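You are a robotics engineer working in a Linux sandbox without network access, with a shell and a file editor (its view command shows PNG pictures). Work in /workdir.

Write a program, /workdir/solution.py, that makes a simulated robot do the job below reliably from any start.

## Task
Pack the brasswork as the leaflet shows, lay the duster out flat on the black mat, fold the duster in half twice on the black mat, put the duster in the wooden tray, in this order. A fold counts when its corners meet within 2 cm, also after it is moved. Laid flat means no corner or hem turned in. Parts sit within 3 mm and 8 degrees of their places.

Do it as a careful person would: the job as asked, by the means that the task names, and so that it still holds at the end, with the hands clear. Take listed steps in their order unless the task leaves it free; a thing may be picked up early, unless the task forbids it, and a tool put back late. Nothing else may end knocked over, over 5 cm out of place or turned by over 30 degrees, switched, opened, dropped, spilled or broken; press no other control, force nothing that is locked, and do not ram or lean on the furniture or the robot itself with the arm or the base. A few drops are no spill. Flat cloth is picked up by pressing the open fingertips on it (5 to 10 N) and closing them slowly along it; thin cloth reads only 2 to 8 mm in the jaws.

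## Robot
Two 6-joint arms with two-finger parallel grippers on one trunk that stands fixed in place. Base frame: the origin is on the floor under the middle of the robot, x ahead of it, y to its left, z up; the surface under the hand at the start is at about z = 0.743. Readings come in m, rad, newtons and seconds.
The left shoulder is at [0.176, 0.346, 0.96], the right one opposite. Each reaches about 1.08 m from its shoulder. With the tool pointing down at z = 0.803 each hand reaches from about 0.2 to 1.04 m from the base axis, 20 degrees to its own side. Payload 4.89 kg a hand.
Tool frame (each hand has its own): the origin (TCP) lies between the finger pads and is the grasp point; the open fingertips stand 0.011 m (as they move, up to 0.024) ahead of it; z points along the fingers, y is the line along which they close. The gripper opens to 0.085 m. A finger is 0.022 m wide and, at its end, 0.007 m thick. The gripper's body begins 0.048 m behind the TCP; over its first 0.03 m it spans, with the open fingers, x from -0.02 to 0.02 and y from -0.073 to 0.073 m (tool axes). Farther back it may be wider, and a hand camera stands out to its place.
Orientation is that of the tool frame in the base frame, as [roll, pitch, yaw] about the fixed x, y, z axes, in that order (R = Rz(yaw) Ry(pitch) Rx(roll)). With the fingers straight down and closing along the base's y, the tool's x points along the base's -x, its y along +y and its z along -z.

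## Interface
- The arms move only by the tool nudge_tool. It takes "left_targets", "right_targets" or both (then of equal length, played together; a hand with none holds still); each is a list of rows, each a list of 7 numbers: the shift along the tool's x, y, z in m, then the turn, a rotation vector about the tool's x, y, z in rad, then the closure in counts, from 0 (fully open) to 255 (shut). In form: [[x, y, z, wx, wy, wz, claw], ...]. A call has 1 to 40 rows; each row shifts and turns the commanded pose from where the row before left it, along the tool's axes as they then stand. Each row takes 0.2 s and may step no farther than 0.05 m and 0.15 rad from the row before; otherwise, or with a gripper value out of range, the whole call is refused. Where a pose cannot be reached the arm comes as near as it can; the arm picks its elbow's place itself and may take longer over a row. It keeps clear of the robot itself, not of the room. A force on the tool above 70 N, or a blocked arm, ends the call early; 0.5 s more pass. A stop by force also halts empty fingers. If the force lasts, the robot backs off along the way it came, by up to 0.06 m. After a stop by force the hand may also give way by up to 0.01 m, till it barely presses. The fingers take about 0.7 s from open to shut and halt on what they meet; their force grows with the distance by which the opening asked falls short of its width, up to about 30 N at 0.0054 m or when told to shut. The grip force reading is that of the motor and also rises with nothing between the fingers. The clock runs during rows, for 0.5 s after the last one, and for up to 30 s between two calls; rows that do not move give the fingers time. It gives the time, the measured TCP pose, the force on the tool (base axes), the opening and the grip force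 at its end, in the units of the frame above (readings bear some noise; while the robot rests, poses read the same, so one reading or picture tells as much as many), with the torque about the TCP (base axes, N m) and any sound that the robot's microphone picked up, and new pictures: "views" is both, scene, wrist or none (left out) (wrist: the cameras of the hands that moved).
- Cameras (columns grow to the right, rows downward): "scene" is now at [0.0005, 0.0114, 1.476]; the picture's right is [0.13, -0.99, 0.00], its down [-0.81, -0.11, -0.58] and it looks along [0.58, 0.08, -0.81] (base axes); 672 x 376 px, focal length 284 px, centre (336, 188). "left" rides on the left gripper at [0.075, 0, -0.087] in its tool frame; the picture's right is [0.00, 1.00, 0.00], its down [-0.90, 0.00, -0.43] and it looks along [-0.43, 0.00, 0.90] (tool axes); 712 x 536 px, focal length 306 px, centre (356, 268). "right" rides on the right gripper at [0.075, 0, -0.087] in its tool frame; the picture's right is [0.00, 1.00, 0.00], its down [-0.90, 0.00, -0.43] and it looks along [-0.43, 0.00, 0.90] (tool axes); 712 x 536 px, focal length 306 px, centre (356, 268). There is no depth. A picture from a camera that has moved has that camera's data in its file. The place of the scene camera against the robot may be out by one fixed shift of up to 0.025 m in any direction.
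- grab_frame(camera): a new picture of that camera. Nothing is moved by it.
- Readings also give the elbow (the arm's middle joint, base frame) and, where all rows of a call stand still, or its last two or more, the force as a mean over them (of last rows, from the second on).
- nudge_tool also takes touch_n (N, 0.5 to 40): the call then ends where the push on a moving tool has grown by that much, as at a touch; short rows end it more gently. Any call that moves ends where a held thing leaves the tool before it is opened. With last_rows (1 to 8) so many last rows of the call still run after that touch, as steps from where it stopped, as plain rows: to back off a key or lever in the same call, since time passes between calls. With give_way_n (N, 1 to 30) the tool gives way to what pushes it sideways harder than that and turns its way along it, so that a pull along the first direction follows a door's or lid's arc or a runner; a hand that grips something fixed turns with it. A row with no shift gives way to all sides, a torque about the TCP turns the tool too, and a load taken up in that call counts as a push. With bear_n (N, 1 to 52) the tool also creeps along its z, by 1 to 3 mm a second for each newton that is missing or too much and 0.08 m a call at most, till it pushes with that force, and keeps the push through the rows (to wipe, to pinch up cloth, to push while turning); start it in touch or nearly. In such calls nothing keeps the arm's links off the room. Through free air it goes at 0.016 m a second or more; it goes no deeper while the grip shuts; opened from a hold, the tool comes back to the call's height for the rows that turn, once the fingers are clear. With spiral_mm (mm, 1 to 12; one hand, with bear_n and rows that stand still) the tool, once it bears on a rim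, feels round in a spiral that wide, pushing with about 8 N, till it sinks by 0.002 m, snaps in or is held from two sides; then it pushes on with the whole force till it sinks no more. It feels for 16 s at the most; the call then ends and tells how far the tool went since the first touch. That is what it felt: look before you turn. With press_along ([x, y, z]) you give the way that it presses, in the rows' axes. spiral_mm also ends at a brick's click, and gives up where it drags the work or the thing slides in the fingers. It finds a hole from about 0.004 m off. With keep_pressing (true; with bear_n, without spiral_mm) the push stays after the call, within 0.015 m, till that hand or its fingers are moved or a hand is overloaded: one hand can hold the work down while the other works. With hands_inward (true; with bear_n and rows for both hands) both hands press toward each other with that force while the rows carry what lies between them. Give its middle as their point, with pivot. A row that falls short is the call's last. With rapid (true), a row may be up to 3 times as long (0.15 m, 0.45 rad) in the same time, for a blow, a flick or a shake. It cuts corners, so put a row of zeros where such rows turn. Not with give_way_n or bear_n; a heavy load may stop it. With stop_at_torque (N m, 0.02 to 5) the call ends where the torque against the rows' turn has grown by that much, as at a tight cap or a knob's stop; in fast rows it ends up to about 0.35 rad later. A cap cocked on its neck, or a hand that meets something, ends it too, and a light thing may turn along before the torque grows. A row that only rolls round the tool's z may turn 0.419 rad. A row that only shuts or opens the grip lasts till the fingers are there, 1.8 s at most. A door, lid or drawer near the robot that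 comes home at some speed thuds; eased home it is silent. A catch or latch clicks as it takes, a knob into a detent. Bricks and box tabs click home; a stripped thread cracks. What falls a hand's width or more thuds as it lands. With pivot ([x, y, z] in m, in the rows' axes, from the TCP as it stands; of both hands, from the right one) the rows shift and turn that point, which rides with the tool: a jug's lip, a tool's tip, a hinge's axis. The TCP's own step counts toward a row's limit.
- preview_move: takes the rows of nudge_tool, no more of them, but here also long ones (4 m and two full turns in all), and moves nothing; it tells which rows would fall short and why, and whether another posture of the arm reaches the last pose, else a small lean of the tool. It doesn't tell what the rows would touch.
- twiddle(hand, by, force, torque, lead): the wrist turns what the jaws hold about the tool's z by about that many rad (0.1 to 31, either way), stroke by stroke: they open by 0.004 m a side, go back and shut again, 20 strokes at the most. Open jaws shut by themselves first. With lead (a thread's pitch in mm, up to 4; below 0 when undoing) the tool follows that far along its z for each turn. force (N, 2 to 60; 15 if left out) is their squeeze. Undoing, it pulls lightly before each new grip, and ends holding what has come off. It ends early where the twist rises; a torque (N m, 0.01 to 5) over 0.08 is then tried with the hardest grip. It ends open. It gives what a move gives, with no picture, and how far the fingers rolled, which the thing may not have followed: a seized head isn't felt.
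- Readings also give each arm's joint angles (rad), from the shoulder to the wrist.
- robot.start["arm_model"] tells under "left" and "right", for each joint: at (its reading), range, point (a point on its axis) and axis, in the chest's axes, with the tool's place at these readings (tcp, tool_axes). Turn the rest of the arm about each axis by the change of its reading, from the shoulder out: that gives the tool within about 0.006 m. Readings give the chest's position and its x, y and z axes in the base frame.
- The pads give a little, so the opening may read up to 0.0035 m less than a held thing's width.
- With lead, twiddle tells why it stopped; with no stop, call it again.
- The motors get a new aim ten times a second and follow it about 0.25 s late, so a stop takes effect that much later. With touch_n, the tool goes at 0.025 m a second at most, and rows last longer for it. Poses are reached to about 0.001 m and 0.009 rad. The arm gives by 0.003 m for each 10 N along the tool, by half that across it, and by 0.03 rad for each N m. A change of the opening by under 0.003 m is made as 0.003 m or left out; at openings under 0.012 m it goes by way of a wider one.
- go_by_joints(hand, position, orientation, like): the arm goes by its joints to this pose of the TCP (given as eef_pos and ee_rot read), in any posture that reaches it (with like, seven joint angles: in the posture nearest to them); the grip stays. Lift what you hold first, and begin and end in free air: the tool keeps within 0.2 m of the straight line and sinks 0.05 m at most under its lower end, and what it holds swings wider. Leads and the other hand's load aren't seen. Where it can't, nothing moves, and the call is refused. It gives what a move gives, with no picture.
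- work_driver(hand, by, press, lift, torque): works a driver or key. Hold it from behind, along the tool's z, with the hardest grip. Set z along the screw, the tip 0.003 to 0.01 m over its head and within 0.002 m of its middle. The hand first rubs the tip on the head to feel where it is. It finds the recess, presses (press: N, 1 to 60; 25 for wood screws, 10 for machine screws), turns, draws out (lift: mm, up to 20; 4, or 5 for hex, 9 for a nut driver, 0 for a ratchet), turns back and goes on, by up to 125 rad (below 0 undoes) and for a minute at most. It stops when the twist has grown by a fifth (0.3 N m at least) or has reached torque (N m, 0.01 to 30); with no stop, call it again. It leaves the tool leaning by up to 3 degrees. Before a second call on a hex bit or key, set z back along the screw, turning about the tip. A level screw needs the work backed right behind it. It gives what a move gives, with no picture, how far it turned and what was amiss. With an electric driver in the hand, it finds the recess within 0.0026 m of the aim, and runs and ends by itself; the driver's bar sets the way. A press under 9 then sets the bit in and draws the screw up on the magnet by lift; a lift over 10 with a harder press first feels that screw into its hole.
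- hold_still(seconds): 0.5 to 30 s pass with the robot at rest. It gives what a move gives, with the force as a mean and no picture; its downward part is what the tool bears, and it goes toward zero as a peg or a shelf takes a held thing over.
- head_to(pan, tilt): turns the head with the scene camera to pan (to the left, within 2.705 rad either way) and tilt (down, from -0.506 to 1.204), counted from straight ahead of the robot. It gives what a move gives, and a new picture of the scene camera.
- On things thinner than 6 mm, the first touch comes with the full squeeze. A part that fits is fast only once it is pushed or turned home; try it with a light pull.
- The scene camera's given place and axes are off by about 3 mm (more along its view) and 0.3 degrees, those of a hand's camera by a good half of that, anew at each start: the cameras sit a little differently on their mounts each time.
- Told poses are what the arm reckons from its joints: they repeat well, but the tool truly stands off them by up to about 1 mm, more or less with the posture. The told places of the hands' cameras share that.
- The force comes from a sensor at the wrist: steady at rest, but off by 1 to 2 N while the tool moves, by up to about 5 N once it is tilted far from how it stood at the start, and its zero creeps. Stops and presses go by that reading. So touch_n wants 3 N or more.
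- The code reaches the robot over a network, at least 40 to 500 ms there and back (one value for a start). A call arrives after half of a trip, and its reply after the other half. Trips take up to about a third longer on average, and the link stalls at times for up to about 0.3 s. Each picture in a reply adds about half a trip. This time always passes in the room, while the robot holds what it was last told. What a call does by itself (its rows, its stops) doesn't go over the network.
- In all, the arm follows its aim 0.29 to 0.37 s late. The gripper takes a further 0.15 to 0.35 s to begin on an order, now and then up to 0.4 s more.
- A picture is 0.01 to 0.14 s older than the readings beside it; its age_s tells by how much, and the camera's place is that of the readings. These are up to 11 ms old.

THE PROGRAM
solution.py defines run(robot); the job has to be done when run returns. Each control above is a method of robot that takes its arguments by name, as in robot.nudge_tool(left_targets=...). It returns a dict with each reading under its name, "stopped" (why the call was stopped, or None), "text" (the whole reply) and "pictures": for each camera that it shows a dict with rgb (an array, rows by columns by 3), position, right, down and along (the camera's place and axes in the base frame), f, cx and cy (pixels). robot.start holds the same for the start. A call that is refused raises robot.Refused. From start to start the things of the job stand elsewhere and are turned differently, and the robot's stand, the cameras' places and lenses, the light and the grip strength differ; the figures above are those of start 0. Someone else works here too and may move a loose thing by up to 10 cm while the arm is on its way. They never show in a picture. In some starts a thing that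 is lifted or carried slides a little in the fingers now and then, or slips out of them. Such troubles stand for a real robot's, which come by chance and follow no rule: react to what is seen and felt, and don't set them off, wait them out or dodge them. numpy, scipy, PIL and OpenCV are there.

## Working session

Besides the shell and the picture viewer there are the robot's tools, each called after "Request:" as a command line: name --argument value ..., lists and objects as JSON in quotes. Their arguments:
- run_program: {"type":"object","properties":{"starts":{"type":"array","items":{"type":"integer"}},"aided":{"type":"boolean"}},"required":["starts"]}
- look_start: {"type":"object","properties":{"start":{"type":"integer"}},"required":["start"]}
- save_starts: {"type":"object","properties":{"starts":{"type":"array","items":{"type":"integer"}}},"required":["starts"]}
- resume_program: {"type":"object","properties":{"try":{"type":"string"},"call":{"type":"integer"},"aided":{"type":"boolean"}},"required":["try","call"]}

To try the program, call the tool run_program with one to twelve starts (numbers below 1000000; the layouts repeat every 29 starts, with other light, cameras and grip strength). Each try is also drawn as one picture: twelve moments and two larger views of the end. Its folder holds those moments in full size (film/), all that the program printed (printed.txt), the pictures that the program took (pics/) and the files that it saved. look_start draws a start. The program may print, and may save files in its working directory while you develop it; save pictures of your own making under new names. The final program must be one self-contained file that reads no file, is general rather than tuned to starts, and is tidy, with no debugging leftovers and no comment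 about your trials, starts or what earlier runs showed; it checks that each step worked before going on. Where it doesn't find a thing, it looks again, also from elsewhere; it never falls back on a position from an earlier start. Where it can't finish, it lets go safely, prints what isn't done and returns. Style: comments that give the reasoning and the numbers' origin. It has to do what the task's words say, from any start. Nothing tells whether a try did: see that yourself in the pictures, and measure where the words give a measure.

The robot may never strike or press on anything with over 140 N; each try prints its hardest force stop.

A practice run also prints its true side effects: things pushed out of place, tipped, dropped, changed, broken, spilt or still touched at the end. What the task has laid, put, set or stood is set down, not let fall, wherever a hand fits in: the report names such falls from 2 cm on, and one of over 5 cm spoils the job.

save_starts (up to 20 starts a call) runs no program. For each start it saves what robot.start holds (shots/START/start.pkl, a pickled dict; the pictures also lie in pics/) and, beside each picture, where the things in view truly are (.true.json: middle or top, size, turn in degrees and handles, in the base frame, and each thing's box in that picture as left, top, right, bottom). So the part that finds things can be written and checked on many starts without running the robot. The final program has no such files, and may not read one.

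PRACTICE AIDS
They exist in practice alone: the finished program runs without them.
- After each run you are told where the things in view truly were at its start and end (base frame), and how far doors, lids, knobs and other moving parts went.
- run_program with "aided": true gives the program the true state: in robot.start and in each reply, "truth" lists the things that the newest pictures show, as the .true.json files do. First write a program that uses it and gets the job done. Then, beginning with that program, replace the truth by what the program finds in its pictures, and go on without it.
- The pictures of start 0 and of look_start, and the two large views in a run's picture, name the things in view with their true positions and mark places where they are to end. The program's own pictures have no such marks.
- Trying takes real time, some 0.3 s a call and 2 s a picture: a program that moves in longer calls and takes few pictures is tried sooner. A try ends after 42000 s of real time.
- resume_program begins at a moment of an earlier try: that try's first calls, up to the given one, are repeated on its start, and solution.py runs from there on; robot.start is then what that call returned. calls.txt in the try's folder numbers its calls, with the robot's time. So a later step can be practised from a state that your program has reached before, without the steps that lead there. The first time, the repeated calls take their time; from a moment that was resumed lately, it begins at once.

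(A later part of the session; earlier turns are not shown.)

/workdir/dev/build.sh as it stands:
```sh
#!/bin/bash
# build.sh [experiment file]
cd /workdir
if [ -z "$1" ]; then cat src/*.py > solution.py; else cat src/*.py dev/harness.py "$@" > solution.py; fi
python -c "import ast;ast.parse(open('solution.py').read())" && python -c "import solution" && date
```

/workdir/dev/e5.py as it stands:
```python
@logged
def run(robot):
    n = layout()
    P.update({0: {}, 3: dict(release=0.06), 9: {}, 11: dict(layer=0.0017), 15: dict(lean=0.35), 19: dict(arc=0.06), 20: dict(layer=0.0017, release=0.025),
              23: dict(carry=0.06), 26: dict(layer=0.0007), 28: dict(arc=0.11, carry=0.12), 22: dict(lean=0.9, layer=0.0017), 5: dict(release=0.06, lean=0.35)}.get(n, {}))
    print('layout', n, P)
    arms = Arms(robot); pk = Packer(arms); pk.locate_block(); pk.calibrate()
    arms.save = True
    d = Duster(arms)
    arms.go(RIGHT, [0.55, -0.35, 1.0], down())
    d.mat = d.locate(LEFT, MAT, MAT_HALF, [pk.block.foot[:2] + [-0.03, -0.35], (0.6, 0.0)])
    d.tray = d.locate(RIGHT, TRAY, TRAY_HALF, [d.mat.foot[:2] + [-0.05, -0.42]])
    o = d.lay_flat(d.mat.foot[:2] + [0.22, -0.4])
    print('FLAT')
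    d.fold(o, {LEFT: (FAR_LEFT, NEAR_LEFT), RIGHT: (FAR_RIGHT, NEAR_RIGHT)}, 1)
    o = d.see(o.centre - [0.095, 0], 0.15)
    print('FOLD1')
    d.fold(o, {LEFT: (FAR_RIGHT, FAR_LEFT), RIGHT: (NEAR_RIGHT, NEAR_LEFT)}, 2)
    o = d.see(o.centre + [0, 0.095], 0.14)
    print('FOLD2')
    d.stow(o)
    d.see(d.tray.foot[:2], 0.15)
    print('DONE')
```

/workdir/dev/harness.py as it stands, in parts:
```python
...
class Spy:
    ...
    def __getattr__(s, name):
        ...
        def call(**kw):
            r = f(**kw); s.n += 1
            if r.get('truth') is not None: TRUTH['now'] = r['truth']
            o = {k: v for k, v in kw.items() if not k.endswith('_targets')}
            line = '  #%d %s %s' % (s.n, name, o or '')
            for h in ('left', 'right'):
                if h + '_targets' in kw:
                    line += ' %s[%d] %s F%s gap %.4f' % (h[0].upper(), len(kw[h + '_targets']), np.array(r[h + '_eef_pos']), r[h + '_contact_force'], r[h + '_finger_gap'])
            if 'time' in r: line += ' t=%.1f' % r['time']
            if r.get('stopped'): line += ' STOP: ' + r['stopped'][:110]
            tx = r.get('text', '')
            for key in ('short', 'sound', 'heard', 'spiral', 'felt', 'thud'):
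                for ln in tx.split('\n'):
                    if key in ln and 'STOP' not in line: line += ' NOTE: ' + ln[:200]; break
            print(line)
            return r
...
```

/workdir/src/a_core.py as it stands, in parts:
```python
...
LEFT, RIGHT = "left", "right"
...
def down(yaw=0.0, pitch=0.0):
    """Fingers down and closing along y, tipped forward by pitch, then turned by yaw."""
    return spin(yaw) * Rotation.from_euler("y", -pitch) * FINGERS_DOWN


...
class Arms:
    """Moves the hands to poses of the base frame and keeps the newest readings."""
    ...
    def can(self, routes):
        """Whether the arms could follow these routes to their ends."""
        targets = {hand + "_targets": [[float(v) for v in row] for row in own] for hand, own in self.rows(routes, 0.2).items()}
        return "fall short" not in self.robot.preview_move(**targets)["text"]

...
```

```bash
cd /workdir && cat src/e_outline.py src/f_duster.py
```

```text
# ------------------------------------------------------------------------- seeing the duster

SIDE = 0.38          # of the open duster
CLOTH_Z = MAT_Z + 0.002
NEAR_LEFT, NEAR_RIGHT, FAR_RIGHT, FAR_LEFT = range(4)
DIAGONALS = np.array([[-1, 1], [-1, -1], [1, -1], [1, 1]])


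def turned(xy, angle):
    return np.asarray(xy) @ spin(angle).as_matrix()[:2, :2].T


def beyond(thing, half, xy):
    """How far points lie outside a rectangular thing, seen from above; negative inside it."""
    return (np.abs(turned(xy - thing.foot[:2], -thing.yaw)) - half).max(-1)


class Outline:
    """The largest patch of yellow in a picture, as it lies on the bench."""

    def __init__(self, view):
        self.view = view
        self.chart = Chart(view.point([view.centre[0], FINGER_ROW / 2], CLOTH_Z), 0.6, 0.0015)
        red, green, blue = np.moveaxis(view.rgb.astype(np.float32), -1, 0)
        yellow = (np.minimum(red, green) - blue) * (cv2.dilate(view.yellow, np.ones((3, 3))) > 0.5)
        plan = view.sample(cv2.GaussianBlur(yellow, (0, 0), 0.7), self.chart.points(CLOTH_Z))
        # A blurred edge lies where the colour is half as strong as within.
        level = 0.5 * np.median(plan[plan > 40]) if (plan > 40).any() else np.inf
        mask = cv2.morphologyEx((plan > level).astype(np.uint8), cv2.MORPH_OPEN, np.ones((3, 3)))
        contours, _ = cv2.findContours(mask, cv2.RETR_EXTERNAL, cv2.CHAIN_APPROX_NONE)
        contour = max(contours, key=cv2.contourArea, default=np.zeros((1, 1, 2), np.int32))
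        self.mask = cv2.drawContours(np.zeros_like(mask), [contour], -1, 1, -1)
        self.area = self.mask.sum() * self.chart.cell ** 2
        self.points = self.chart.place(contour[:, 0, ::-1])
        self.whole = view.shows(np.c_[self.points, np.full(len(self.points), CLOTH_Z)])
        rough = wrap(np.radians(cv2.minAreaRect(self.points.astype(np.float32))[2]), np.pi / 2)
        self.corners = np.array([self.corner(unit(way)) for way in turned(DIAGONALS, rough)])
        self.centre = self.corners.mean(0)
        near_left, near_right, far_right, far_left = self.corners
        across = near_left + far_left - near_right - far_right
        self.yaw = bearing(far_left + far_right - near_left - near_right + [across[1], -across[0]])

    def corner(self, way):
        """The outline's tip in this direction; blur has rounded about 2 mm off it."""
        reach = self.points @ way
        tip = self.points[reach > reach.max() - 0.002].mean(0)
        return tip + way * (reach.max() + 0.002 - tip @ way)

    def edge(self, through, way):
        """Where the line through this point, going this way, last leaves the duster."""
        offset = self.points - through
        aside = np.abs(offset @ [-way[1], way[0]])
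        return through + way * (offset @ way)[aside <= max(aside.min(), 0.004)].max()


# ----------------------------------------------------------------------- handling the duster

PRESS_N = 7        # within the 5 to 10 N at which the fingertips hold cloth
OVER_Z = 0.84      # with the TCP this high the fingertips pass over the tray and a rumpled duster
LAYER = 0.0012     # what a layer of cloth measures under a fingertip
TAB = 0.065        # the width of edge that is gathered into the jaws; a narrower one doesn't buckle
STILL = [0] * 6
P = dict(lean=0.7, release=0.04, arc=0.085, layer=LAYER, short=0.0, apart=0.25, carry=0.085)


def fingertip(rotation, gap, side):
    """From the TCP to the lowest corner of one pad's end; side is -1 or 1 along the tool's y."""
    low = np.clip(-rotation.apply([1, 0, 0])[2] / 0.1, -1, 1)
    return rotation.apply([0.011 * low, side * gap / 2, tip_length(gap)])


@dataclass
class Hold:
    """A hand's hold on an edge: one finger pins the cloth, and the other sweeps the edge up to it."""
    hand: str
    pin: np.ndarray     # where the inner finger stands
    inward: np.ndarray  # from the edge into the cloth
    pitch: float        # keeps two hands' wrists apart

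    def pose(self, tip, gap, lean):
        """The tool's pose with the inner fingertip at tip and the wrist leaning inward by lean."""
        middle = heading(self.hand, self.pin)
        yaw = middle + wrap(bearing(self.inward) + np.pi / 2 - middle, np.pi)
        rotation = Rotation.from_rotvec(np.cross(UP, at(self.inward, 0)) * lean) * down(yaw, self.pitch)
        side = np.sign(rotation.apply([0, 1, 0])[:2] @ self.inward)
        return tip - fingertip(rotation, gap, side), rotation


class Duster:
    """Both hands lay the duster on the mat and fold it; the right one takes it to the tray."""

    def __init__(self, arms):
        self.arms = arms
        self.mat = None
        self.tray = None

    # Looking

    def parked(self, hand):
        side = 0.40 if hand == LEFT else -0.44
        return at([max(self.mat.foot[0] - 0.05, 0.5), self.mat.foot[1] + side], 1.0), down()

    def look_at(self, hand, xy, half):
        """A picture that takes in half on either side of xy along x, with the other hand out of the way."""
        arms = self.arms
        # Tipped forward by 0.15 rad, the camera sees from 7 degrees behind to 42 ahead of straight down.
        rotation = down(0, 0.15)
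        position = at(xy, CLOTH_Z) + half * np.array([-0.78, 0, 2.0]) - rotation.apply([0.075, 0, -0.087])
        while spare_reach(hand, position, rotation) < 0.015:
            position[1] += 0.01 * np.sign(ARM_AXIS[hand][1] - position[1])
            position[0] -= 0.003
        goals = {own: (position, rotation) if own == hand else self.parked(own)
                 for own in ((LEFT, RIGHT) if self.mat else (hand,))}
        arms.claw[hand] = 0
        arms.move({own: [(at(arms.position(own), max(arms.position(own)[2], CLEAR_Z)), None), goal]
                   for own, goal in goals.items()}, rest=2)
        return arms.look(hand)

    def locate(self, hand, kind, half, places):
        """Finds the mat or the tray from one of these places, and measures it from where all of it shows."""
        yaws = np.radians(np.arange(-40, 41, 5))
        for xy in places:
            for _ in range(2):
                view = self.look_at(hand, xy, half[0] + 0.04)
                thing = find_flat(view, kind, yaws)
                if thing is None:
                    break
                if thing.match > 0.6 and view.shows(thing.foot + thing.rotation.apply(np.c_[SQUARE * (half + 0.01), np.zeros(4)])):
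                    return thing
                xy = thing.foot
        raise Trouble(f"the {kind.name} is not to be seen")

    def see(self, xy, half):
        """The duster's whole outline, looked for round xy first."""
        places = [self.mat.foot[:2] + offset for offset in ([0, 0], [0.2, -0.4], [0, -0.4], [0.2, 0])]
        for _ in range(7):
            hand = LEFT if xy[1] > self.mat.foot[1] - 0.12 else RIGHT
            outline = Outline(self.look_at(hand, xy, half))
            found = outline.area > 0.1 * SIDE ** 2
            if found and outline.whole:
                return outline
            if not found and not places:
                break
            xy, half = outline.centre if found else places.pop(0), min(half + 0.04, 0.28)
        raise Trouble("the duster is not to be seen")

    # Sliding it with shut fingertips

    def slide(self, tracks, tilt=0.0, force=PRESS_N, step=0.02):
        """Presses each hand's fingertips on the cloth and draws them along {hand: points}."""
        arms = self.arms
        poses = {hand: [self.pressing(hand, track[0], xy, tilt) for xy in track] for hand, track in tracks.items()}
        arms.claw.update({hand: 255 for hand in tracks})
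        stopped = arms.move({hand: [(at(own[0][0], OVER_Z), own[0][1]), (own[0][0] + 0.006 * UP, None)]
                             for hand, own in poses.items()})
        if not stopped:
            bear = dict(bear_n=force, press_along=[float(v) for v in down(0, tilt).inv().apply(-UP)])
            arms.send({hand: [STILL + [255]] * 5 for hand in tracks}, **bear)
            stopped = arms.move({hand: [(at(position, arms.position(hand)[2]), None) for position, _ in own[1:]]
                                 for hand, own in poses.items()}, step=step, **bear)
        arms.move({hand: [(at(arms.position(hand), OVER_Z), None)] for hand in tracks})
        return stopped

    @staticmethod
    def pressing(hand, start, xy, tilt):
        """The pose of shut fingers on xy; tipping them away from the arm's axis lengthens its reach."""
        rotation = down(bearing(start - ARM_AXIS[hand]), tilt)
        return at(xy, CLOTH_Z) - fingertip(rotation, 0.0, 0), rotation

    def least_tilt(self, hand, start, xy):
        return next((tilt for tilt in np.arange(0, 0.61, 0.1)
                     if spare_reach(hand, *self.pressing(hand, start, xy, tilt)) > 0.012), np.inf)

    def tow(self, outline, goal):
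        """Draws the duster toward goal by its leading edge, for as far as the fingers can go at once."""
        shares = np.linspace(0, 1, 41)

        def way(points, share):  # it is turned square over the first half of the way
            return (outline.centre + share * (goal - outline.centre)
                    + turned(points - outline.centre, -min(2 * share, 1) * outline.yaw))
        clearances = [beyond(self.tray, TRAY_HALF, way(outline.points, share)).min() for share in shares]
        if clearances[0] > -0.005 and min(clearances) < min(clearances[0], 0.015) - 0.003:
            # Cloth slides off the tray's rim but crumples against it, so it goes past the tray first.
            goal = np.array([outline.centre[0], self.tray.foot[1] + TRAY_HALF[1] + 0.03 + SIDE / 2])
        first = np.argmax((DIAGONALS + np.roll(DIAGONALS, 1, 0)) @ (goal - outline.centre))
        ends = outline.corners[[first, first - 1]]
        outward = unit(ends.mean(0) - outline.centre)
        ends = ends[np.argsort(ends @ [1, -1])]  # the left hand takes the nearer or the left end
        choices = []
        for hand, corner, other in ((LEFT, *ends), (RIGHT, *ends[::-1])):
            choices.append([])
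            for along in np.arange(0.025, 0.19, 0.015):
                for inset in (0.012, 0.025, 0.04):
                    start = outline.edge(corner + along * unit(other - corner), outward) - inset * outward
                    track = np.array([way(start, share) for share in shares])
                    # A pressing finger jams against the mat's 3 mm edge, so one that starts beside it stays there.
                    step = beyond(self.mat, MAT_HALF, track)
                    free = ((step[0] < -0.008) | (step > 0.018)) & (beyond(self.tray, TRAY_HALF, track) > 0.04)
                    count = next((k for k in range(len(track))
                                  if not free[k] or spare_reach(hand, *self.pressing(hand, start, track[k], 0.6)) < 0.012), len(track))
                    choices[-1].append((count, along + abs(inset - 0.025), track))
        length = np.linalg.norm(goal - outline.centre) + abs(outline.yaw) * SIDE / 2
        pairs = [(min(left[0], right[0]), left, right) for left in choices[0] for right in choices[1]
                 if np.linalg.norm(left[2][0] - right[2][0]) > 0.17 and min(left[0], right[0]) > 1]
        if not pairs:
            raise Trouble("the duster lies where the hands can't draw it")
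        count, left, right = max(pairs, key=lambda p: (length + 0.1) * p[0] / len(shares) - (p[1][1] + p[2][1]))
        tracks = {hand: own[2][np.linspace(0, count - 1, 5).astype(int)] for hand, own in ((LEFT, left), (RIGHT, right))}
        tilt = max(self.least_tilt(hand, track[0], xy) for hand, track in tracks.items() for xy in track)
        close = abs(left[2][0, 1] - right[2][0, 1]) < 0.15 and np.linalg.norm(left[2][0] - right[2][0]) < 0.28
        self.slide(tracks, max(tilt, 0.3) if close else tilt)
        return way(outline.centre, shares[count - 1])

    def smooth(self, outline):
        """Draws out the corner that falls most short of the square that the other three make."""
        corners = outline.corners
        places = []
        for k in range(4):
            rest = np.arange(4) != k
            ideal = DIAGONALS * SIDE / 2
            a, b = ideal[rest] - ideal[rest].mean(0), corners[rest] - corners[rest].mean(0)
            angle = np.arctan2((a[:, 0] * b[:, 1] - a[:, 1] * b[:, 0]).sum(), (a * b).sum())
            places.append((np.linalg.norm(turned(a, angle) - b), k, corners[rest].mean(0) + turned(ideal[k] - ideal[rest].mean(0), angle)))
        _, k, place = min(places, key=lambda p: p[0])
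        outward = unit(place - corners[k - 2])
        start = corners[k] - 0.025 * outward
        end = place - 0.015 * outward
        hand = min((LEFT, RIGHT), key=lambda own: np.linalg.norm(end - ARM_AXIS[own]))
        self.clear(RIGHT if hand == LEFT else LEFT)
        self.slide({hand: [start, end]}, self.least_tilt(hand, start, end), step=0.01)

    def clear(self, hand):
        position, rotation = self.parked(hand)
        self.arms.travel(hand, position, rotation, CLEAR_Z)

    @staticmethod
    def flat(outline):
        """A hem or corner turned in, or a pleat, shortens a side and takes from the area."""
        sides = np.linalg.norm(outline.corners - np.roll(outline.corners, 1, 0), axis=1)
        return sides.min() > SIDE - 0.009 and outline.area > 0.975 * SIDE ** 2

    def lay_flat(self, xy):
        # To the right of the mat's middle, the duster and the hands keep away from the leaflet.
        goal = self.mat.foot[:2] + [0, -0.035]
        for _ in range(12):
            outline = self.see(xy, 0.25)
            xy = outline.centre
            miss = np.abs(goal - xy)
            near = miss[0] < 0.05 and miss[1] < 0.06
            if near and not self.flat(outline):
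                self.smooth(outline)
            elif near and beyond(self.mat, MAT_HALF, outline.points).max() < 0.002 and miss[1] < 0.035:
                return outline
            else:
                xy = self.tow(outline, goal)
        raise Trouble("the duster would not lie flat on the mat")

    # Taking it by an edge

    def take(self, holds, layers):
        """Gathers the edge into the jaws; returns whether each hand has cloth."""
        arms = self.arms
        gaps = np.linspace(TAB + 0.012, 0, 19)
        # The outer finger stands lower by the cloth's thickness, so that it catches every layer.
        drop = layers * P['layer']
        poses = {hold.hand: [hold.pose(at(hold.pin, MAT_Z + drop), gap, -min(drop / (gap + 0.007), 0.3)) for gap in gaps]
                 for hold in holds}
        arms.claw.update({hand: closure(gaps[0]) for hand in poses})
        if arms.move({hand: [(at(own[0][0], OVER_Z), own[0][1]), (own[0][0] + 0.02 * UP, None), (own[0][0] + 0.003 * UP, None)]
                      for hand, own in poses.items()}):
            return False
        arms.send({hand: [STILL + [arms.claw[hand]]] * 8 for hand in poses}, bear_n=PRESS_N)
        rows = {hand: [[*r0.inv().apply((p1 - p0) * [1, 1, 0]), *(r0.inv() * r1).as_rotvec(), closure(gap)]
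                       for (p0, r0), (p1, r1), gap in zip(own, own[1:], gaps[1:])] for hand, own in poses.items()}
        # In three calls: the tips swing forward as they shut, and the push is set anew with each call.
        for first in range(0, 18, 6):
            arms.send({hand: own[first:first + 6] for hand, own in rows.items()}, bear_n=PRESS_N)
        arms.grip(list(poses), 0.0, rows=2)
        return self.holding(holds)

    def holding(self, holds):
        return all(self.arms.gap(hold.hand) > 0.0008 for hold in holds)

    def release(self, holds, tips, lean):
        """Opens away from the lower finger and draws back along the fingers, so that the edge unrolls."""
        arms = self.arms
        arms.claw.update({hold.hand: closure(P['release']) for hold in holds})
        poses = {hold.hand: hold.pose(tip + 0.004 * UP, P['release'], lean) for hold, tip in zip(holds, tips)}
        arms.move({hand: [pose] for hand, pose in poses.items()}, rest=3)
        arms.move({hand: [(position - 0.08 * rotation.apply(UP), None)] for hand, (position, rotation) in poses.items()}, step=0.02)

    def fold(self, outline, pairs, layers):
        """Carries two corners over to two others: {hand: (from, to)}."""
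        arms = self.arms
        holds, ends = [], []
        (a, a2), (b, b2) = (outline.corners[list(pair)] for pair in pairs.values())
        inward = unit(a2 + b2 - a - b)
        for hand, corner, other, target, other_target in zip(pairs, (a, b), (b, a), (a2, b2), (b2, a2)):
            close = np.linalg.norm(a - b) < 0.3
            along = 0.018 if close else 0.028
            pin = outline.edge(corner + along * unit(other - corner), -inward) + TAB * inward
            holds.append(Hold(hand, pin, inward, P['apart'] * np.sign(other[0] - corner[0]) if close else 0.0))
            # 2 mm of slack between the hands, which would otherwise pull the cloth out of each other.
            ends.append(target + (along + 0.002) * unit(other_target - target) - inward * ((pin - corner) @ inward + P['short']))
        if not self.take(holds, layers):
            return False
        low = MAT_Z + 0.012

        def route(hold, end, lean):
            return [hold.pose(at(hold.pin + share * (end - hold.pin), low + P['arc'] * np.sin(np.pi * share)), 0.0,
                              -0.3 + share * (lean + 0.3)) for share in np.linspace(0, 1, 9)[1:]]
        for lean in np.arange(P['lean'], -0.01, -0.175):
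            routes = {hold.hand: route(hold, end, lean) for hold, end in zip(holds, ends)}
            if arms.can(routes):
                break
        arms.move(routes, step=0.018)
        held = self.holding(holds)
        self.release(holds, [at(end, low) for end in ends], lean)
        return held

    def stow(self, outline):
        """Draws the folded duster by its thick edge over the rim and lays it in the middle of the tray."""
        arms = self.arms
        middle = outline.corners[[NEAR_RIGHT, FAR_RIGHT]].mean(0)
        inward = unit(outline.centre - middle)
        hold = Hold(RIGHT, outline.edge(middle, -inward) + TAB * inward, inward, 0.0)
        self.clear(LEFT)
        if not self.take([hold], 4):
            return False
        back = toward(np.pi / 2 + wrap(self.tray.yaw, np.pi / 2))
        end = self.tray.foot[:2] - back * (SIDE / 4 - TAB)
        there = Hold(RIGHT, end, back, 0.0)
        height = P['carry']
        tip = at(end, CLOTH_Z + 0.015)
        arms.move({RIGHT: [hold.pose(at(hold.pin - height * inward, CLOTH_Z + height), 0.0, -0.3),
                           there.pose(at(end + height * back, CLOTH_Z + height), 0.0, -0.1), there.pose(tip, 0.0, 0.0)]}, step=0.018)
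        held = self.holding([hold])
        self.release([there], [tip], 0.0)
        return held
```

```bash
cd /workdir && cat src/c_shapes.py
```

```text
# --------------------------------------------------------------- finding the brasswork by its shape
# A thing is a list of convex pieces, each of one stuff. It is found by painting it into the
# picture and moving it till the painted stuffs agree best with the colours there.

ANY, BRASS, COPPER, GREY, WOOD, HOLE, BENCH, DARK, BROWN = range(9)
RING = toward(np.linspace(0, 2 * np.pi, 24, endpoint=False)).T
SQUARE = np.array([[1, 1], [-1, 1], [-1, -1], [1, -1]])


def piece(stuff, section, *levels):
    """A cross-section scaled through (height, size) levels, in millimetres; it rests on its first level."""
    points = np.vstack([np.c_[section * size, np.full(len(section), height)] for height, size in levels])
    return stuff, points / 1000, UP, levels[0][0] / 1000


def lens(stuff, radius, back, front):
    """A disc on the lamp's +x face, 32 mm up."""
    points = np.vstack([np.c_[np.full(len(RING), x), RING * radius + [0, 32]] for x in (back, front)])
    return stuff, points / 1000, np.array([1.0, 0.0, 0.0]), back / 1000


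@dataclass(eq=False)
class Kind:
    name: str
    pieces: list
    height: float
    radius: float  # of the circle round its widest place
    width: float   # where the jaws take it
    tips: float    # the fingertips' height over its foot, so that they stay over the block's top


# Profiles measured in close-ups from the wrist camera; the origin is the middle of the foot.
# They begin 1 or 2 mm up, because the lowest rim mirrors the bench and doesn't show as metal.
LAMP = Kind("engine lamp", [
    piece(BRASS, SQUARE, (2, 15.8), (44, 15.8)), lens(BRASS, 11.5, 16, 19), lens(GREY, 7.5, 19, 19),
    piece(BRASS, RING, (44, 10), (57, 9)), piece(COPPER, RING, (57, 12.2), (59, 12), (63, 8.5), (66, 2))],
    height=0.066, radius=0.023, width=0.032, tips=0.025)
VALVE = Kind("safety valve", [
    piece(COPPER, RING, (1, 18.6), (7.5, 18.6)), piece(COPPER, RING, (7.5, 10), (39, 9.3)),
    piece(BRASS, RING, (39, 9.3), (56, 15.5), (58, 15.5)), piece(GREY, RING, (58, 11.2))],
    height=0.058, radius=0.019, width=0.031, tips=0.036)
CUP = Kind("grease cup", [
    piece(BRASS, RING, (2, 13), (28, 13)), piece(COPPER, RING, (28, 14.3), (34.5, 14.3))],
    height=0.036, radius=0.015, width=0.029, tips=0.021)
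WHISTLE = Kind("whistle", [
    piece(BRASS, RING, (2, 10), (17, 10), (21, 9)), piece(BRASS, RING, (21, 5), (30, 5)),
    piece(BRASS, RING, (30, 9), (66.5, 9)), piece(BRASS, RING, (66.5, 3), (73.5, 3), (75, 1.5))],
    height=0.075, radius=0.010, width=0.018, tips=0.040)

# The leaflet's steps in their order: the kind, the socket's place in the block and its half width
# (mm; x runs from the row of small round sockets to the lamps' row). The lenses face the round row.
PACKING = [(LAMP, (28, 60), 17), (LAMP, (28, -60), 17), (VALVE, (28, 0), 20),
           (CUP, (-30, 60), 14), (CUP, (-30, -60), 14), (WHISTLE, (-30, 0), 11)]
BLOCK_HALF = np.array([0.060, 0.095])
BLOCK_TOP = 0.764
SOCKET_DEPTH = 0.016
BLOCK = Kind("carrying block", [
    piece(ANY, SQUARE * BLOCK_HALF, (0, 1000), (24, 1000)), piece(WOOD, SQUARE * BLOCK_HALF, (24, 995))]
    + [piece(HOLE, (SQUARE if kind is LAMP else RING) * half + place, (24, 1)) for kind, place, half in PACKING],
    height=0.024, radius=0.113, width=0.12, tips=0.0)
MAT_HALF = np.array([0.210, 0.280])
MAT = Kind("black mat", [piece(DARK, SQUARE * MAT_HALF, (3, 1000))], height=0.003, radius=0.35, width=0.42, tips=0.0)
TRAY_HALF = np.array([0.125, 0.125])
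TRAY = Kind("wooden tray", [piece(BROWN, SQUARE * TRAY_HALF, (0, 1000), (28, 1000))],
            height=0.028, radius=0.177, width=0.25, tips=0.0)


@dataclass(eq=False)
class Thing:
    kind: Kind
    foot: np.ndarray
    rotation: Rotation
    match: float = 0.0  # how well the picture agreed with it, from -1 to 1

    @property
    def yaw(self):
        return bearing(self.rotation.apply([1, 0, 0]))

    @property
    def middle(self):
        return self.foot + self.rotation.apply(UP * self.kind.height / 2)

    def moved(self, shift, turn=(0, 0, 0)):
        """Shifted, and turned about its foot."""
        return Thing(self.kind, self.foot + shift, Rotation.from_rotvec(turn) * self.rotation)

    def outlines(self, view):
        """(stuff, pixels) of its pieces, the hidden ones first."""
        matrix = self.rotation.as_matrix()
        eye = (view.eye - self.foot) @ matrix
        order = []
        for stuff, points, normal, level in self.kind.pieces:
            order.insert(len(order) if eye @ normal > level else 0,
                         (stuff, view.project(points @ matrix.T + self.foot)))
        return order


def paint(view, things, image, corner=0.0, zoom=1, only=None):
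    """Paints the things' stuffs (or only this one value) into a window of the picture."""
    for thing in things:
        for stuff, pixels in thing.outlines(view):
            sixteenths = np.round(np.clip((pixels - corner) * zoom - 0.5, -5000, 5000) * 16).astype(np.int32)
            cv2.fillConvexPoly(image, cv2.convexHull(sixteenths), stuff if only is None else only, cv2.LINE_8, 4)
    return image


def silhouette(view, things, grow=0):
    mask = paint(view, things, np.zeros(view.light.shape, np.uint8), only=1)
    return cv2.dilate(mask, np.ones((2 * grow + 1,) * 2, np.uint8)) > 0


def evidence(view, block=None):
    """For each stuff, how well each pixel agrees with it, from -1 to 1."""
    glare = ramp(view.light, 0.25, 0.45)
    metal = np.maximum(ramp(view.warm, 0.1, 0.5), glare * ramp(view.warm, 0.0, 0.2))
    coppery = ramp(view.red / np.maximum(view.warm, 0.1), 0.24, 0.40)  # brass to 0.27, copper from 0.37
    # A top that mirrors the light burns out and loses its hue; unlike the floor, it is a small island.
    burnt = ramp(view.rgb[..., 0], 205, 230) * ramp(view.rgb[..., 1], 180, 205) * (1 - ramp(view.warm, 0.45, 0.7))
    _, islands, stats, _ = cv2.connectedComponentsWithStats(((view.light > 0.2) & (view.green < 0.5)).astype(np.uint8))
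    burnt *= (stats[:, cv2.CC_STAT_AREA] < (0.05 * view.focal / (view.eye[2] - BLOCK_TOP)) ** 2)[islands]
    metal = np.maximum(metal, burnt)
    brass, copper = np.maximum(1 - 0.6 * coppery, 0.9 * burnt), np.maximum(0.4 + 0.6 * coppery, 0.9 * burnt)
    if block is not None:  # in front of the brown block a thing has to be yellow or bright to count
        plain = np.maximum(ramp(-view.blue, 0.35, 0.55) * (1 - coppery), ramp(view.warm, 0.4, 0.6) * ramp(view.light, -0.3, 0))
        metal = np.where(silhouette(view, [block], 1), plain, metal)
    grey = 1 - ramp(np.hypot(view.red, view.blue), 0.1, 0.3)
    hole = ramp(-(view.light + view.red), 0.4, 0.8) * (1 - view.green)  # little red: blue felt or dark wall
    wood = np.maximum(ramp(view.warm, 0.02, 0.15), glare) * (1 - hole) * (1 - view.green)
    dark, brown = grey * (1 - ramp(view.light, 0.05, 0.3)), ramp(view.red, 0.0, 0.1) * (1 - glare)
    shares = [np.full_like(metal, 0.5), metal * brass, metal * copper, grey, wood, hole]
    # The duster may lie over the bench, the mat and the tray: where it does, nothing is known of them.
    shares += [share + view.yellow * (0.5 - share) for share in (view.green, dark, brown)]
    return 2 * np.array(shares, np.float32) - 1


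class Matcher:
    """Scores things against one window of a picture, enlarged for sub-pixel edges."""

    def __init__(self, view, layers, thing, margin, zoom):
        pixels = np.vstack([pixels for _, pixels in thing.outlines(view)])
        margin = margin * view.focal / np.linalg.norm(thing.middle - view.eye)
        size = np.array(layers.shape[:0:-1])
        self.corner = np.clip(pixels.min(0) - margin, 0, size - 2).astype(int)
        end = np.clip(pixels.max(0) + margin, self.corner + 2, size).astype(int)
        window = layers[:, self.corner[1]:end[1], self.corner[0]:end[0]]
        self.layers = np.array([cv2.resize(layer, None, fx=zoom, fy=zoom) for layer in window])
        self.view, self.zoom = view, zoom

    def score(self, *things):
        """The summed agreement, and the area that it was summed over, in pixels."""
        stuffs = paint(self.view, things, np.zeros(self.layers.shape[1:], np.uint8), self.corner, self.zoom).ravel()
        painted = np.flatnonzero(stuffs)
        total = self.layers.reshape(len(self.layers), -1)[stuffs[painted], painted].sum()
        return total / self.zoom ** 2, len(painted) / self.zoom ** 2

    def fit(self, thing, shifts, turns=(), rounds=2, carried=lambda thing: []):
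        """Moves the thing along these steps and about these turns to its best place: (score, thing)."""
        ways = np.array([[*shift, 0, 0, 0] for shift in shifts] + [[0, 0, 0, *turn] for turn in turns])

        def placed(amounts):
            return thing.moved(*np.split(amounts @ ways, 2))

        def cost(amounts):
            other = placed(amounts)
            return -self.score(other, *carried(other))[0]
        best = placed(search(cost, np.zeros(len(ways)), np.ones(len(ways)), rounds))
        total, area = self.score(best, *carried(best))
        best.match = total / max(area, 1)
        return total, best


LEVEL = np.eye(3)[:2]


def seat(block, index):
    """The part of this step of the leaflet, as it sits in the block."""
    kind, place, _ = PACKING[index]
    foot = block.foot + block.rotation.apply(at(np.array(place) / 1000, BLOCK.height - SOCKET_DEPTH))
    return Thing(kind, foot, block.rotation * spin(np.pi))


def find_flat(view, kind, yaws):
    """The block, the mat or the tray anywhere in the picture, by its top in a border of bench; or None."""
    layers = evidence(view)
    layers[DARK, FINGER_ROW:] = 0  # the fingers are as dark as the mat
    chart = Chart(view.point([view.centre[0], FINGER_ROW / 2], BENCH_Z), 0.7, 0.003 + kind.radius / 100)
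    pattern = Chart((0, 0), kind.radius + 0.03, chart.cell)
    points = chart.points(BENCH_Z + kind.height)
    plans = {stuff: view.sample(layers[stuff], points) for stuff in {BENCH, *(p[0] for p in kind.pieces)} - {ANY}}
    best = (-np.inf, None)
    for yaw in yaws:
        stuffs = np.zeros((pattern.size,) * 2, np.uint8)
        for stuff, corners, _, _ in kind.pieces:
            cells = np.round(pattern.index(spin(yaw).apply(corners))[:, ::-1]).astype(np.int32)
            cv2.fillConvexPoly(stuffs, cv2.convexHull(cells), stuff)
        away = cv2.distanceTransform((stuffs == 0).astype(np.uint8), cv2.DIST_L2, 3) * chart.cell
        stuffs[(away > 0.005) & (away < 0.022)] = BENCH
        score = sum(cv2.matchTemplate(plan, (stuffs == stuff).astype(np.float32), cv2.TM_CCORR) for stuff, plan in plans.items())
        peak = np.unravel_index(score.argmax(), score.shape)
        if score[peak] > best[0]:
            best = (score[peak], Thing(kind, at(chart.place(np.array(peak) + pattern.size // 2), BENCH_Z), spin(yaw)))
    matcher = Matcher(view, layers, best[1], 0.02, 1)
    turns = (0, np.pi) if kind is BLOCK else (0,)
    _, thing = max((matcher.fit(best[1].moved(0, UP * turn), 0.004 * LEVEL, [0.04 * UP]) for turn in turns),
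                   key=lambda fit: fit[0])
    return thing if thing.match > 0.45 else None


def find_block(view):
    return find_flat(view, BLOCK, np.radians(np.arange(-180, 180, 10)))


def fit_part(view, layers, guess, step, zoom, any_yaw=False):
    """The standing part near the guess: (score, part). A lamp's lens is tried on all four faces."""
    matcher = Matcher(view, layers, guess, 0.006 + 3 * step, zoom)
    if guess.kind is not LAMP:
        return matcher.fit(guess, step * LEVEL)
    turns = np.radians([0, 30, 60]) if any_yaw else [0]
    _, box = max((matcher.fit(guess.moved(0, UP * turn), step * LEVEL, [0.15 * UP], rounds=1) for turn in turns),
                 key=lambda fit: fit[0])
    return max((matcher.fit(box.moved(0, UP * quarter * np.pi / 2), 0.001 * LEVEL, [0.04 * UP]) for quarter in range(4)),
               key=lambda fit: fit[0])


def find_parts(view, block, packed):
    """The loose parts in the picture: each patch of metal on the bench is explained by the best shape."""
    layers = evidence(view, block)
    known = silhouette(view, packed, 2)
    layers[:, known] = np.minimum(layers[:, known], 0)
    # A seed is metal with bench round it: that leaves out the leaflet's drawings, the tray and the duster.
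    size = view.focal * 0.012 / (view.eye[2] - BENCH_Z)
    benchy = cv2.blur(view.green, (int(7 * size),) * 2) > 0.2
    seeds = (np.maximum(layers[BRASS], layers[COPPER]) > 0.3) & benchy
    seeds[FINGER_ROW:] = False
    parts = []
    for _ in range(14):
        density = cv2.GaussianBlur(seeds.astype(np.float32), (0, 0), size / 2)
        row, column = np.unravel_index(density.argmax(), density.shape)
        if density[row, column] < 0.45:
            break
        fits = [fit_part(view, layers, Thing(kind, at(view.point([column, row], BENCH_Z + share * kind.height), BENCH_Z),
                                             spin(0)), 0.004, 2, any_yaw=True)
                for kind in (LAMP, VALVE, CUP, WHISTLE) for share in (0.25, 0.8)]
        _, part = max(fits, key=lambda fit: fit[0])
        seeds = cv2.circle(seeds.astype(np.uint8), (int(column), int(row)), int(size), 0, -1) > 0
        border = silhouette(view, [part], 6) & ~silhouette(view, [part], 2)
        whole = not (border[[0, -1]].any() or border[:, [0, -1]].any())
        if part.match > 0.5 and whole and view.green[border].mean() > 0.3:
            parts.append(part)
            known = silhouette(view, [part], 1)
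            layers[:, known] = np.minimum(layers[:, known], 0)
            seeds &= ~silhouette(view, [part], 3)
    return parts
```

```bash
cd /workdir && cat src/d_brass.py; grep -rh -i "short" runs/*/log.txt runs/*/printed.txt 2>/dev/null | grep -i -E "preview|would" | head -8 | cut -c1-500
```

```text
# ----------------------------------------------------------------------- packing the brasswork

CLEAR_Z = 0.865  # with the TCP this high the fingertips pass over every part, loose or packed
SURVEY_Z = 1.09  # from here one picture takes in the block and the parts, and the hand clears the leaflet
LOOKOUTS = [(0.55, 0.50), (0.68, 0.45), (0.45, 0.55), (0.60, 0.25), (0.60, 0.70), (0.60, 0.05)]


def finger_room(part, yaw, others):
    """The least distance from the open fingers, round this part, to the other parts."""
    half = part.kind.width / 2 + 0.007
    # (half width, from, to along the closing line, height over the tips): the pads, then the knuckles.
    boxes = [(0.011, half, half + 0.013, 0.0), (0.020, 0.0, half + 0.035, 0.032)]
    room = 0.02
    for other in others:
        x, y, _ = np.abs(spin(-yaw).apply(other.foot - part.foot))
        for width, near, far, over in boxes:
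            if other.foot[2] + other.kind.height > part.foot[2] + part.kind.tips + over - 0.003:
                distance = np.hypot(max(x - width, 0), max(near - y, y - far, 0))
                room = min(room, distance - other.kind.radius)
    return room


class Packer:
    """The left hand puts the six parts into the block, in the leaflet's order."""

    def __init__(self, arms):
        self.arms = arms
        self.block = None
        self.loose = []
        self.filled = set()
        self.surveys = 0

    def packed(self, block=None):
        return [seat(block or self.block, index) for index in sorted(self.filled)]

    def pack(self):
        self.locate_block()
        self.calibrate()
        for _ in range(4 * len(PACKING)):
            todo = [index for index in range(len(PACKING)) if index not in self.filled]
            if not todo:
                self.inspect()
                if len(self.filled) == len(PACKING):
                    return
                continue
            held = self.pick(PACKING[todo[0]][0])
            if held is not None and self.insert(held, todo[0]):
                self.filled.add(todo[0])
        raise Trouble("the parts would not all go into the block")

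    # Looking

    def look_from(self, xy, yaw=0.0):
        self.arms.claw[LEFT] = 0
        self.arms.travel(LEFT, at(xy, SURVEY_Z), down(yaw, -0.25), CLEAR_Z, rest=1)
        return self.arms.look(LEFT)

    def locate_block(self):
        for xy in LOOKOUTS:
            self.block = find_block(self.look_from(xy))
            if self.block is not None:
                return
        raise Trouble("the carrying block is not to be seen")

    def refit_block(self, view, hidden=(), depth=False):
        """The block near its known place in this picture; with depth, also along the line of sight."""
        layers = evidence(view)
        layers[:, silhouette(view, hidden, 3)] = 0
        steps = np.vstack([LEVEL, unit(self.block.middle - view.eye)]) if depth else LEVEL
        return Matcher(view, layers, self.block, 0.012, 2).fit(self.block, 0.002 * steps, [0.01 * UP], carried=self.packed)[1]

    def calibrate(self):
        """Finds how the camera is off on its mount. The sockets leave a millimetre of play, the camera
        may be out by two; but its error turns with the wrist, and the block stays where it is."""
        for _ in range(3):
            sums, seen, blocks = [], [], []
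            self.arms.camera_error[LEFT] = np.zeros(3)
            for yaw in (-1.5, 0.0, 1.5):
                # With the TCP 45 mm past the block's middle, no finger hides a socket.
                self.arms.travel(LEFT, at(self.block.foot[:2] + 0.045 * toward(yaw), 0.875), down(yaw), CLEAR_Z, rest=2)
                blocks.append(self.refit_block(self.arms.look(LEFT), depth=True))
                sums.append(np.c_[np.eye(3)[:, :2], -self.arms.rotation(LEFT).as_matrix()])
                seen.append(blocks[-1].foot - BENCH_Z * UP)
            answer = np.linalg.lstsq(np.vstack(sums), np.hstack(seen), rcond=None)[0]
            misfit = np.abs(np.vstack(sums) @ answer - np.hstack(seen)).max()
            if misfit < 0.0015 and min(block.match for block in blocks) > 0.7:
                self.arms.camera_error[LEFT] = answer[2:]
                self.block = Thing(BLOCK, at(answer, BENCH_Z), Rotation.concatenate([b.rotation for b in blocks]).mean())
                return
            self.locate_block()
        raise Trouble("the carrying block could not be measured")

    def survey(self):
        """Looks for the loose parts, from another side each time: glare and hidden places change with it."""
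        offsets = [(0.0, 0.06), (-0.06, 0.0), (0.07, 0.12), (0.0, -0.15), (-0.05, 0.18), (0.12, -0.05)]
        view = self.look_from(self.block.foot[:2] + offsets[self.surveys % len(offsets)])
        self.surveys += 1
        if self.refit_block(view).match < 0.5:
            self.block = find_block(view) or self.block
        self.loose = find_parts(view, self.block, self.packed())

    def inspect(self):
        """Strikes from the list of filled sockets each one whose part isn't seen sitting in it."""
        doubted = set(self.filled)
        for side in (0.0, 0.5, -0.5):
            yaw = self.block.yaw + side
            self.arms.claw[LEFT] = 0
            self.arms.travel(LEFT, at(self.block.foot[:2] + 0.03 * toward(yaw), 0.93), down(yaw), CLEAR_Z, rest=2)
            view = self.arms.look(LEFT)
            self.block = self.refit_block(view)
            layers = evidence(view, self.block)
            for index in sorted(doubted):
                wanted = seat(self.block, index)
                _, part = fit_part(view, layers, wanted, 0.002, 2)
                turned = part.kind is LAMP and abs(wrap(part.yaw - wanted.yaw)) > np.radians(8)
                if part.match > 0.3 and np.linalg.norm(part.foot - wanted.foot) < 0.003 and not turned:
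                    doubted.discard(index)
            if not doubted:
                break
        self.filled -= doubted

    # Picking

    def grasp_yaw(self, part):
        if part.kind is LAMP:  # by its plain sides, the lens toward the camera
            return reachable_yaw(LEFT, part.foot, part.yaw + np.pi)
        others = [other for other in self.loose if other is not part] + self.packed()
        return max(self.block.yaw + np.linspace(-np.pi / 2, np.pi / 2, 25),
                   key=lambda yaw: finger_room(part, yaw, others) - 0.003 * abs(yaw - self.block.yaw))

    def close_look(self, part):
        """Stands the hand over the part, ready to grasp, and measures the part from there; or None."""
        self.arms.claw[LEFT] = closure(part.kind.width + 0.014)
        for _ in range(4):
            yaw = self.grasp_yaw(part)
            self.arms.travel(LEFT, at(part.foot, 0.85), down(yaw), CLEAR_Z, rest=2)
            view = self.arms.look(LEFT)
            layers = evidence(view, self.block)
            _, seen = max((fit_part(view, layers, Thing(kind, part.foot, part.rotation), 0.003, 3)
                           for kind in (LAMP, VALVE, CUP, WHISTLE)), key=lambda fit: fit[0])
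            if seen.kind is not part.kind or seen.match < 0.55:
                return None
            moved = np.linalg.norm(seen.foot - part.foot)
            part.foot, part.rotation = seen.foot, seen.rotation
            if moved < 0.008 and abs(wrap(self.grasp_yaw(part) - yaw)) < 0.3:
                return part
        return None

    def pick(self, kind):
        """Takes a part of this kind; returns it in the tool's frame, or None if that failed."""
        arms = self.arms
        for _ in range(7):
            choice = [part for part in self.loose if part.kind is kind]
            if choice:
                break
            self.survey()
        else:
            raise Trouble(f"no loose {kind.name} is to be seen")
        part = max(choice, key=lambda p: finger_room(p, self.grasp_yaw(p), [o for o in self.loose if o is not p]))
        if self.close_look(part) is None:
            self.loose = []
            return None
        rotation = down(self.grasp_yaw(part))
        grasp = part.foot + (kind.tips + tip_length(kind.width)) * UP
        arms.go(LEFT, grasp + (kind.height - kind.tips + 0.008) * UP, rotation)
        if arms.go(LEFT, grasp, rotation, step=0.01, rest=1, touch_n=8) is None:
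            arms.grip([LEFT], kind.width - 0.003, rows=3)
            arms.grip([LEFT], 0.0)
            if abs(arms.gap(LEFT) - kind.width + 0.001) < 0.004:
                self.loose.remove(part)
                return self.in_tool(self.centred(part))
        self.let_go(kind)
        self.loose = []
        return None

    def centred(self, part):
        """The part as the closing jaws have left it: midway between them, a lamp square to them."""
        rotation = self.arms.rotation(LEFT)
        across = rotation.apply([0, 1, 0])
        pads = part.foot + (part.kind.tips + 0.012) * UP
        foot = part.foot - across * ((pads - self.arms.position(LEFT)) @ across)
        return Thing(part.kind, foot, spin(bearing(rotation.apply([1, 0, 0]))))

    def in_tool(self, part):
        back = self.arms.rotation(LEFT).inv()
        return Thing(part.kind, back.apply(part.foot - self.arms.position(LEFT)), back * part.rotation)

    def in_room(self, held):
        rotation = self.arms.rotation(LEFT)
        return Thing(held.kind, self.arms.position(LEFT) + rotation.apply(held.foot), rotation * held.rotation)

    def let_go(self, kind):
        self.arms.grip([LEFT], kind.width + 0.010, rows=2)
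        self.arms.go(LEFT, at(self.arms.position(LEFT), CLEAR_Z), step=0.03)

    # Inserting

    def pose_for(self, held, foot, rotation):
        """The tool's pose that gives the held part this one."""
        tool = rotation * held.rotation.inv()
        return foot - tool.apply(held.foot), tool

    def carry_height(self, start, end):
        """The lowest level for the foot that clears the block and every part near the straight way."""
        height = BLOCK_TOP + 0.022  # from here the camera still sees the socket under the part
        way = (end - start.foot)[:2]
        for other in self.loose + self.packed():
            offset = (other.foot - start.foot)[:2]
            nearest = np.clip(offset @ way / max(way @ way, 1e-9), 0, 1) * way
            passing = np.linalg.norm(offset - nearest) - other.kind.radius
            top = other.foot[2] + other.kind.height + 0.008
            if passing < start.kind.radius + 0.008:
                height = max(height, top)
            elif passing < start.kind.width / 2 + 0.040:  # only the fingers sweep so far
                height = max(height, top - start.kind.tips)
        return height

    def held_look(self, view, held):
        """The held part as the picture shows it; it may have slid or swung between the pads."""
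        part = self.in_room(held)
        x, y, z = self.arms.rotation(LEFT).as_matrix().T
        matcher = Matcher(view, evidence(view, self.block), part, 0.02, 2)
        return matcher.fit(part, [0.002 * x, 0.003 * unit(part.middle - view.eye)], [0.04 * y])[1]

    def insert(self, held, index):
        arms = self.arms
        target = seat(self.block, index)
        part = self.in_room(held)
        height = self.carry_height(part, target.foot)
        hover = self.pose_for(held, at(target.foot, BLOCK_TOP + 0.022), target.rotation)
        arms.go(LEFT, arms.position(LEFT) + (height - part.foot[2]) * UP, step=0.025)
        arms.travel(LEFT, *hover, hover[0][2] + height - BLOCK_TOP - 0.022, step=0.035, rest=2)
        view = arms.look(LEFT)
        seen = self.held_look(view, held)
        block = self.refit_block(view, [seen])
        rim = at(target.foot, BLOCK_TOP + 0.003)
        arms.go(LEFT, *self.pose_for(held, rim, target.rotation), step=0.01, rest=2)
        for _ in range(3):
            miss = (rim - self.in_room(held).foot) * [1, 1, 0]
            if np.linalg.norm(miss) < 0.0003:
                break
            arms.shift({LEFT: miss}, rest=1)
        arms.shift({LEFT: -(SOCKET_DEPTH + 0.012) * UP}, step=0.004, touch_n=5)
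        if self.in_room(held).foot[2] > BLOCK_TOP - 0.006:
            arms.grip([LEFT], 0.0, rows=3, bear_n=8, spiral_mm=4)
        seated = self.in_room(held).foot[2] < BLOCK_TOP - 0.006
        self.let_go(held.kind)
        return seated

  #64 nudge_tool {'touch_n': 8} L[4] [0.3179 0.4774 0.7994] F[0.1, -0.7, 0.8] gap 0.0444 t=124.7 NOTE: left hand out of reach, approached as far as the arm can: row 2 (row 2: the arm would meet the robot's body; short by 0.007 m and 0.0 rad)
  #72 nudge_tool {'touch_n': 8} L[4] [0.3181 0.4772 0.7988] F[-0.1, -0.5, 1.1] gap 0.0432 t=137.8 NOTE: left hand out of reach, approached as far as the arm can: row 2 (row 2: the arm would meet the robot's body; short by 0.006 m and 0.0 rad)
  #98 nudge_tool {'touch_n': 8} L[4] [0.3187 0.478  0.7978] F[0.0, -0.5, 1.6] gap 0.0432 t=180.5 NOTE: left hand out of reach, approached as far as the arm can: row 2 (row 2: the arm would meet the robot's body; short by 0.005 m and 0.0 rad)
  #106 nudge_tool {'touch_n': 8} L[4] [0.3188 0.4779 0.7986] F[-0.1, -0.8, 1.6] gap 0.0428 t=193.3 NOTE: left hand out of reach, approached as far as the arm can: row 2 (row 2: the arm would meet the robot's body; short by 0.006 m and 0.0 rad)
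  #116 nudge_tool {'touch_n': 8} L[4] [0.3182 0.478  0.7987] F[0.0, -1.2, 1.6] gap 0.0432 t=209.8 NOTE: left hand out of reach, approached as far as the arm can: row 2 (row 2: the arm would meet the robot's body; short by 0.006 m and 0.0 rad)
  #124 nudge_tool {'touch_n': 8} L[4] [0.3183 0.4776 0.7987] F[0.2, -0.5, 0.8] gap 0.0428 t=222.6 NOTE: left hand out of reach, approached as far as the arm can: row 2 (row 2: the arm would meet the robot's body; short by 0.006 m and 0.0 rad)
  #134 nudge_tool {'touch_n': 8} L[4] [0.3187 0.4778 0.7967] F[-0.2, -0.4, 1.0] gap 0.0428 t=241.6 NOTE: left hand out of reach, approached as far as the arm can: row 2 (row 2: the arm would meet the robot's body; short by 0.004 m and 0.0 rad)
  #142 nudge_tool {'touch_n': 8} L[4] [0.3185 0.478  0.7983] F[-0.9, -0.1, 1.3] gap 0.0432 t=254.9 NOTE: left hand out of reach, approached as far as the arm can: row 2 (row 2: the arm would meet the robot's body; short by 0.006 m and 0.0 rad)
```

```bash
cd /workdir && python - <<'E'
s=open('dev/harness.py').read()
s=s.replace("if h + '_targets' in kw:","if h + '_targets' in kw and h + '_eef_pos' in r:")
s=s.replace("            tx = r.get('text', '')\n","            tx = r.get('text', '')\n            if name == 'preview_move': line += ' PREVIEW ' + repr({k: v for k, v in r.items() if k not in ('truth',)})[:400]; tx = ''\n")
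open('dev/harness.py','w').write(s)
E
cat > dev/e6.py <<'E'
@logged
def run(robot):
    arms = Arms(robot)
    print(arms.can({LEFT: [(np.array([0.5,0.4,0.9]), down())]}))
    print(arms.can({LEFT: [(np.array([1.3,0.4,0.9]), down())], RIGHT: [(np.array([0.5,-0.3,0.9]), down())]}))
    for p in (0,0.1,0.2,0.3,-0.1,-0.2,-0.3):
        for yaw in (0, 1.57):
            print(p, yaw, arms.can({LEFT: [(np.array([0.318,0.478,0.9]), down(yaw,p)), (np.array([0.318,0.478,0.785]), down(yaw,p))]}))
E
dev/build.sh dev/cl.py dev/e5.py; for s in 0 23 26; do python dev/mock.py $s; done; dev/build.sh dev/e6.py
```

```text
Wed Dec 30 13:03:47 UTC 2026
DONE
t=125.6
DONE
t=121.6
DONE
t=123.2
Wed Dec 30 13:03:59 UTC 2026
```

Request:
run_program --starts '[0]'

```text
start 0: the program ran to its end; ended at 8 s after 16 calls; force stops 0; side effects: none; picture: runs/015_start0/film.png
truly, at the start (base frame, m): engine lamp middle [0.451, 0.706, 0.773], turned -23.0 degrees; safety valve middle [0.416, 0.572, 0.769], turned -5.0 degrees; engine lamp middle [0.548, 0.661, 0.773], turned 61.0 degrees; grease cup middle [0.426, 0.429, 0.758], turned -166.0 degrees; whistle middle [0.419, 0.487, 0.777], turned -14.0 degrees; grease cup middle [0.464, 0.628, 0.758], turned 4.0 degrees; duster middle [0.765, -0.352, 0.742], its own corners [[0.629, -0.112, 0.744], [0.537, -0.466, 0.755], [0.891, -0.583, 0.737], [0.992, -0.216, 0.741]], 100% lying open; black mat top [0.535, 0.1, 0.743], turned 90.0 degrees; brass tray top [0.456, -0.332, 0.745], turned -86.0 degrees; wooden tray middle [0.456, -0.332, 0.754], turned -86.0 degrees; carrying block middle [0.57, 0.495, 0.752], turned -90.0 degrees
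truly, at the end (base frame, m): engine lamp middle [0.451, 0.706, 0.773], turned -23.0 degrees; safety valve middle [0.416, 0.572, 0.769], turned -5.0 degrees; engine lamp middle [0.548, 0.661, 0.773], turned 61.0 degrees; grease cup middle [0.426, 0.429, 0.758], turned -166.0 degrees; whistle middle [0.419, 0.487, 0.777], turned -14.0 degrees; grease cup middle [0.464, 0.628, 0.758], turned 4.0 degrees; duster middle [0.765, -0.352, 0.742], its own corners [[0.629, -0.112, 0.744], [0.537, -0.466, 0.755], [0.891, -0.583, 0.737], [0.992, -0.216, 0.741]], 100% lying open; black mat top [0.535, 0.1, 0.743], turned 90.0 degrees; brass tray top [0.456, -0.332, 0.745], turned -86.0 degrees; wooden tray middle [0.456, -0.332, 0.754], turned -86.0 degrees; carrying block middle [0.57, 0.495, 0.752], turned -90.0 degrees
```

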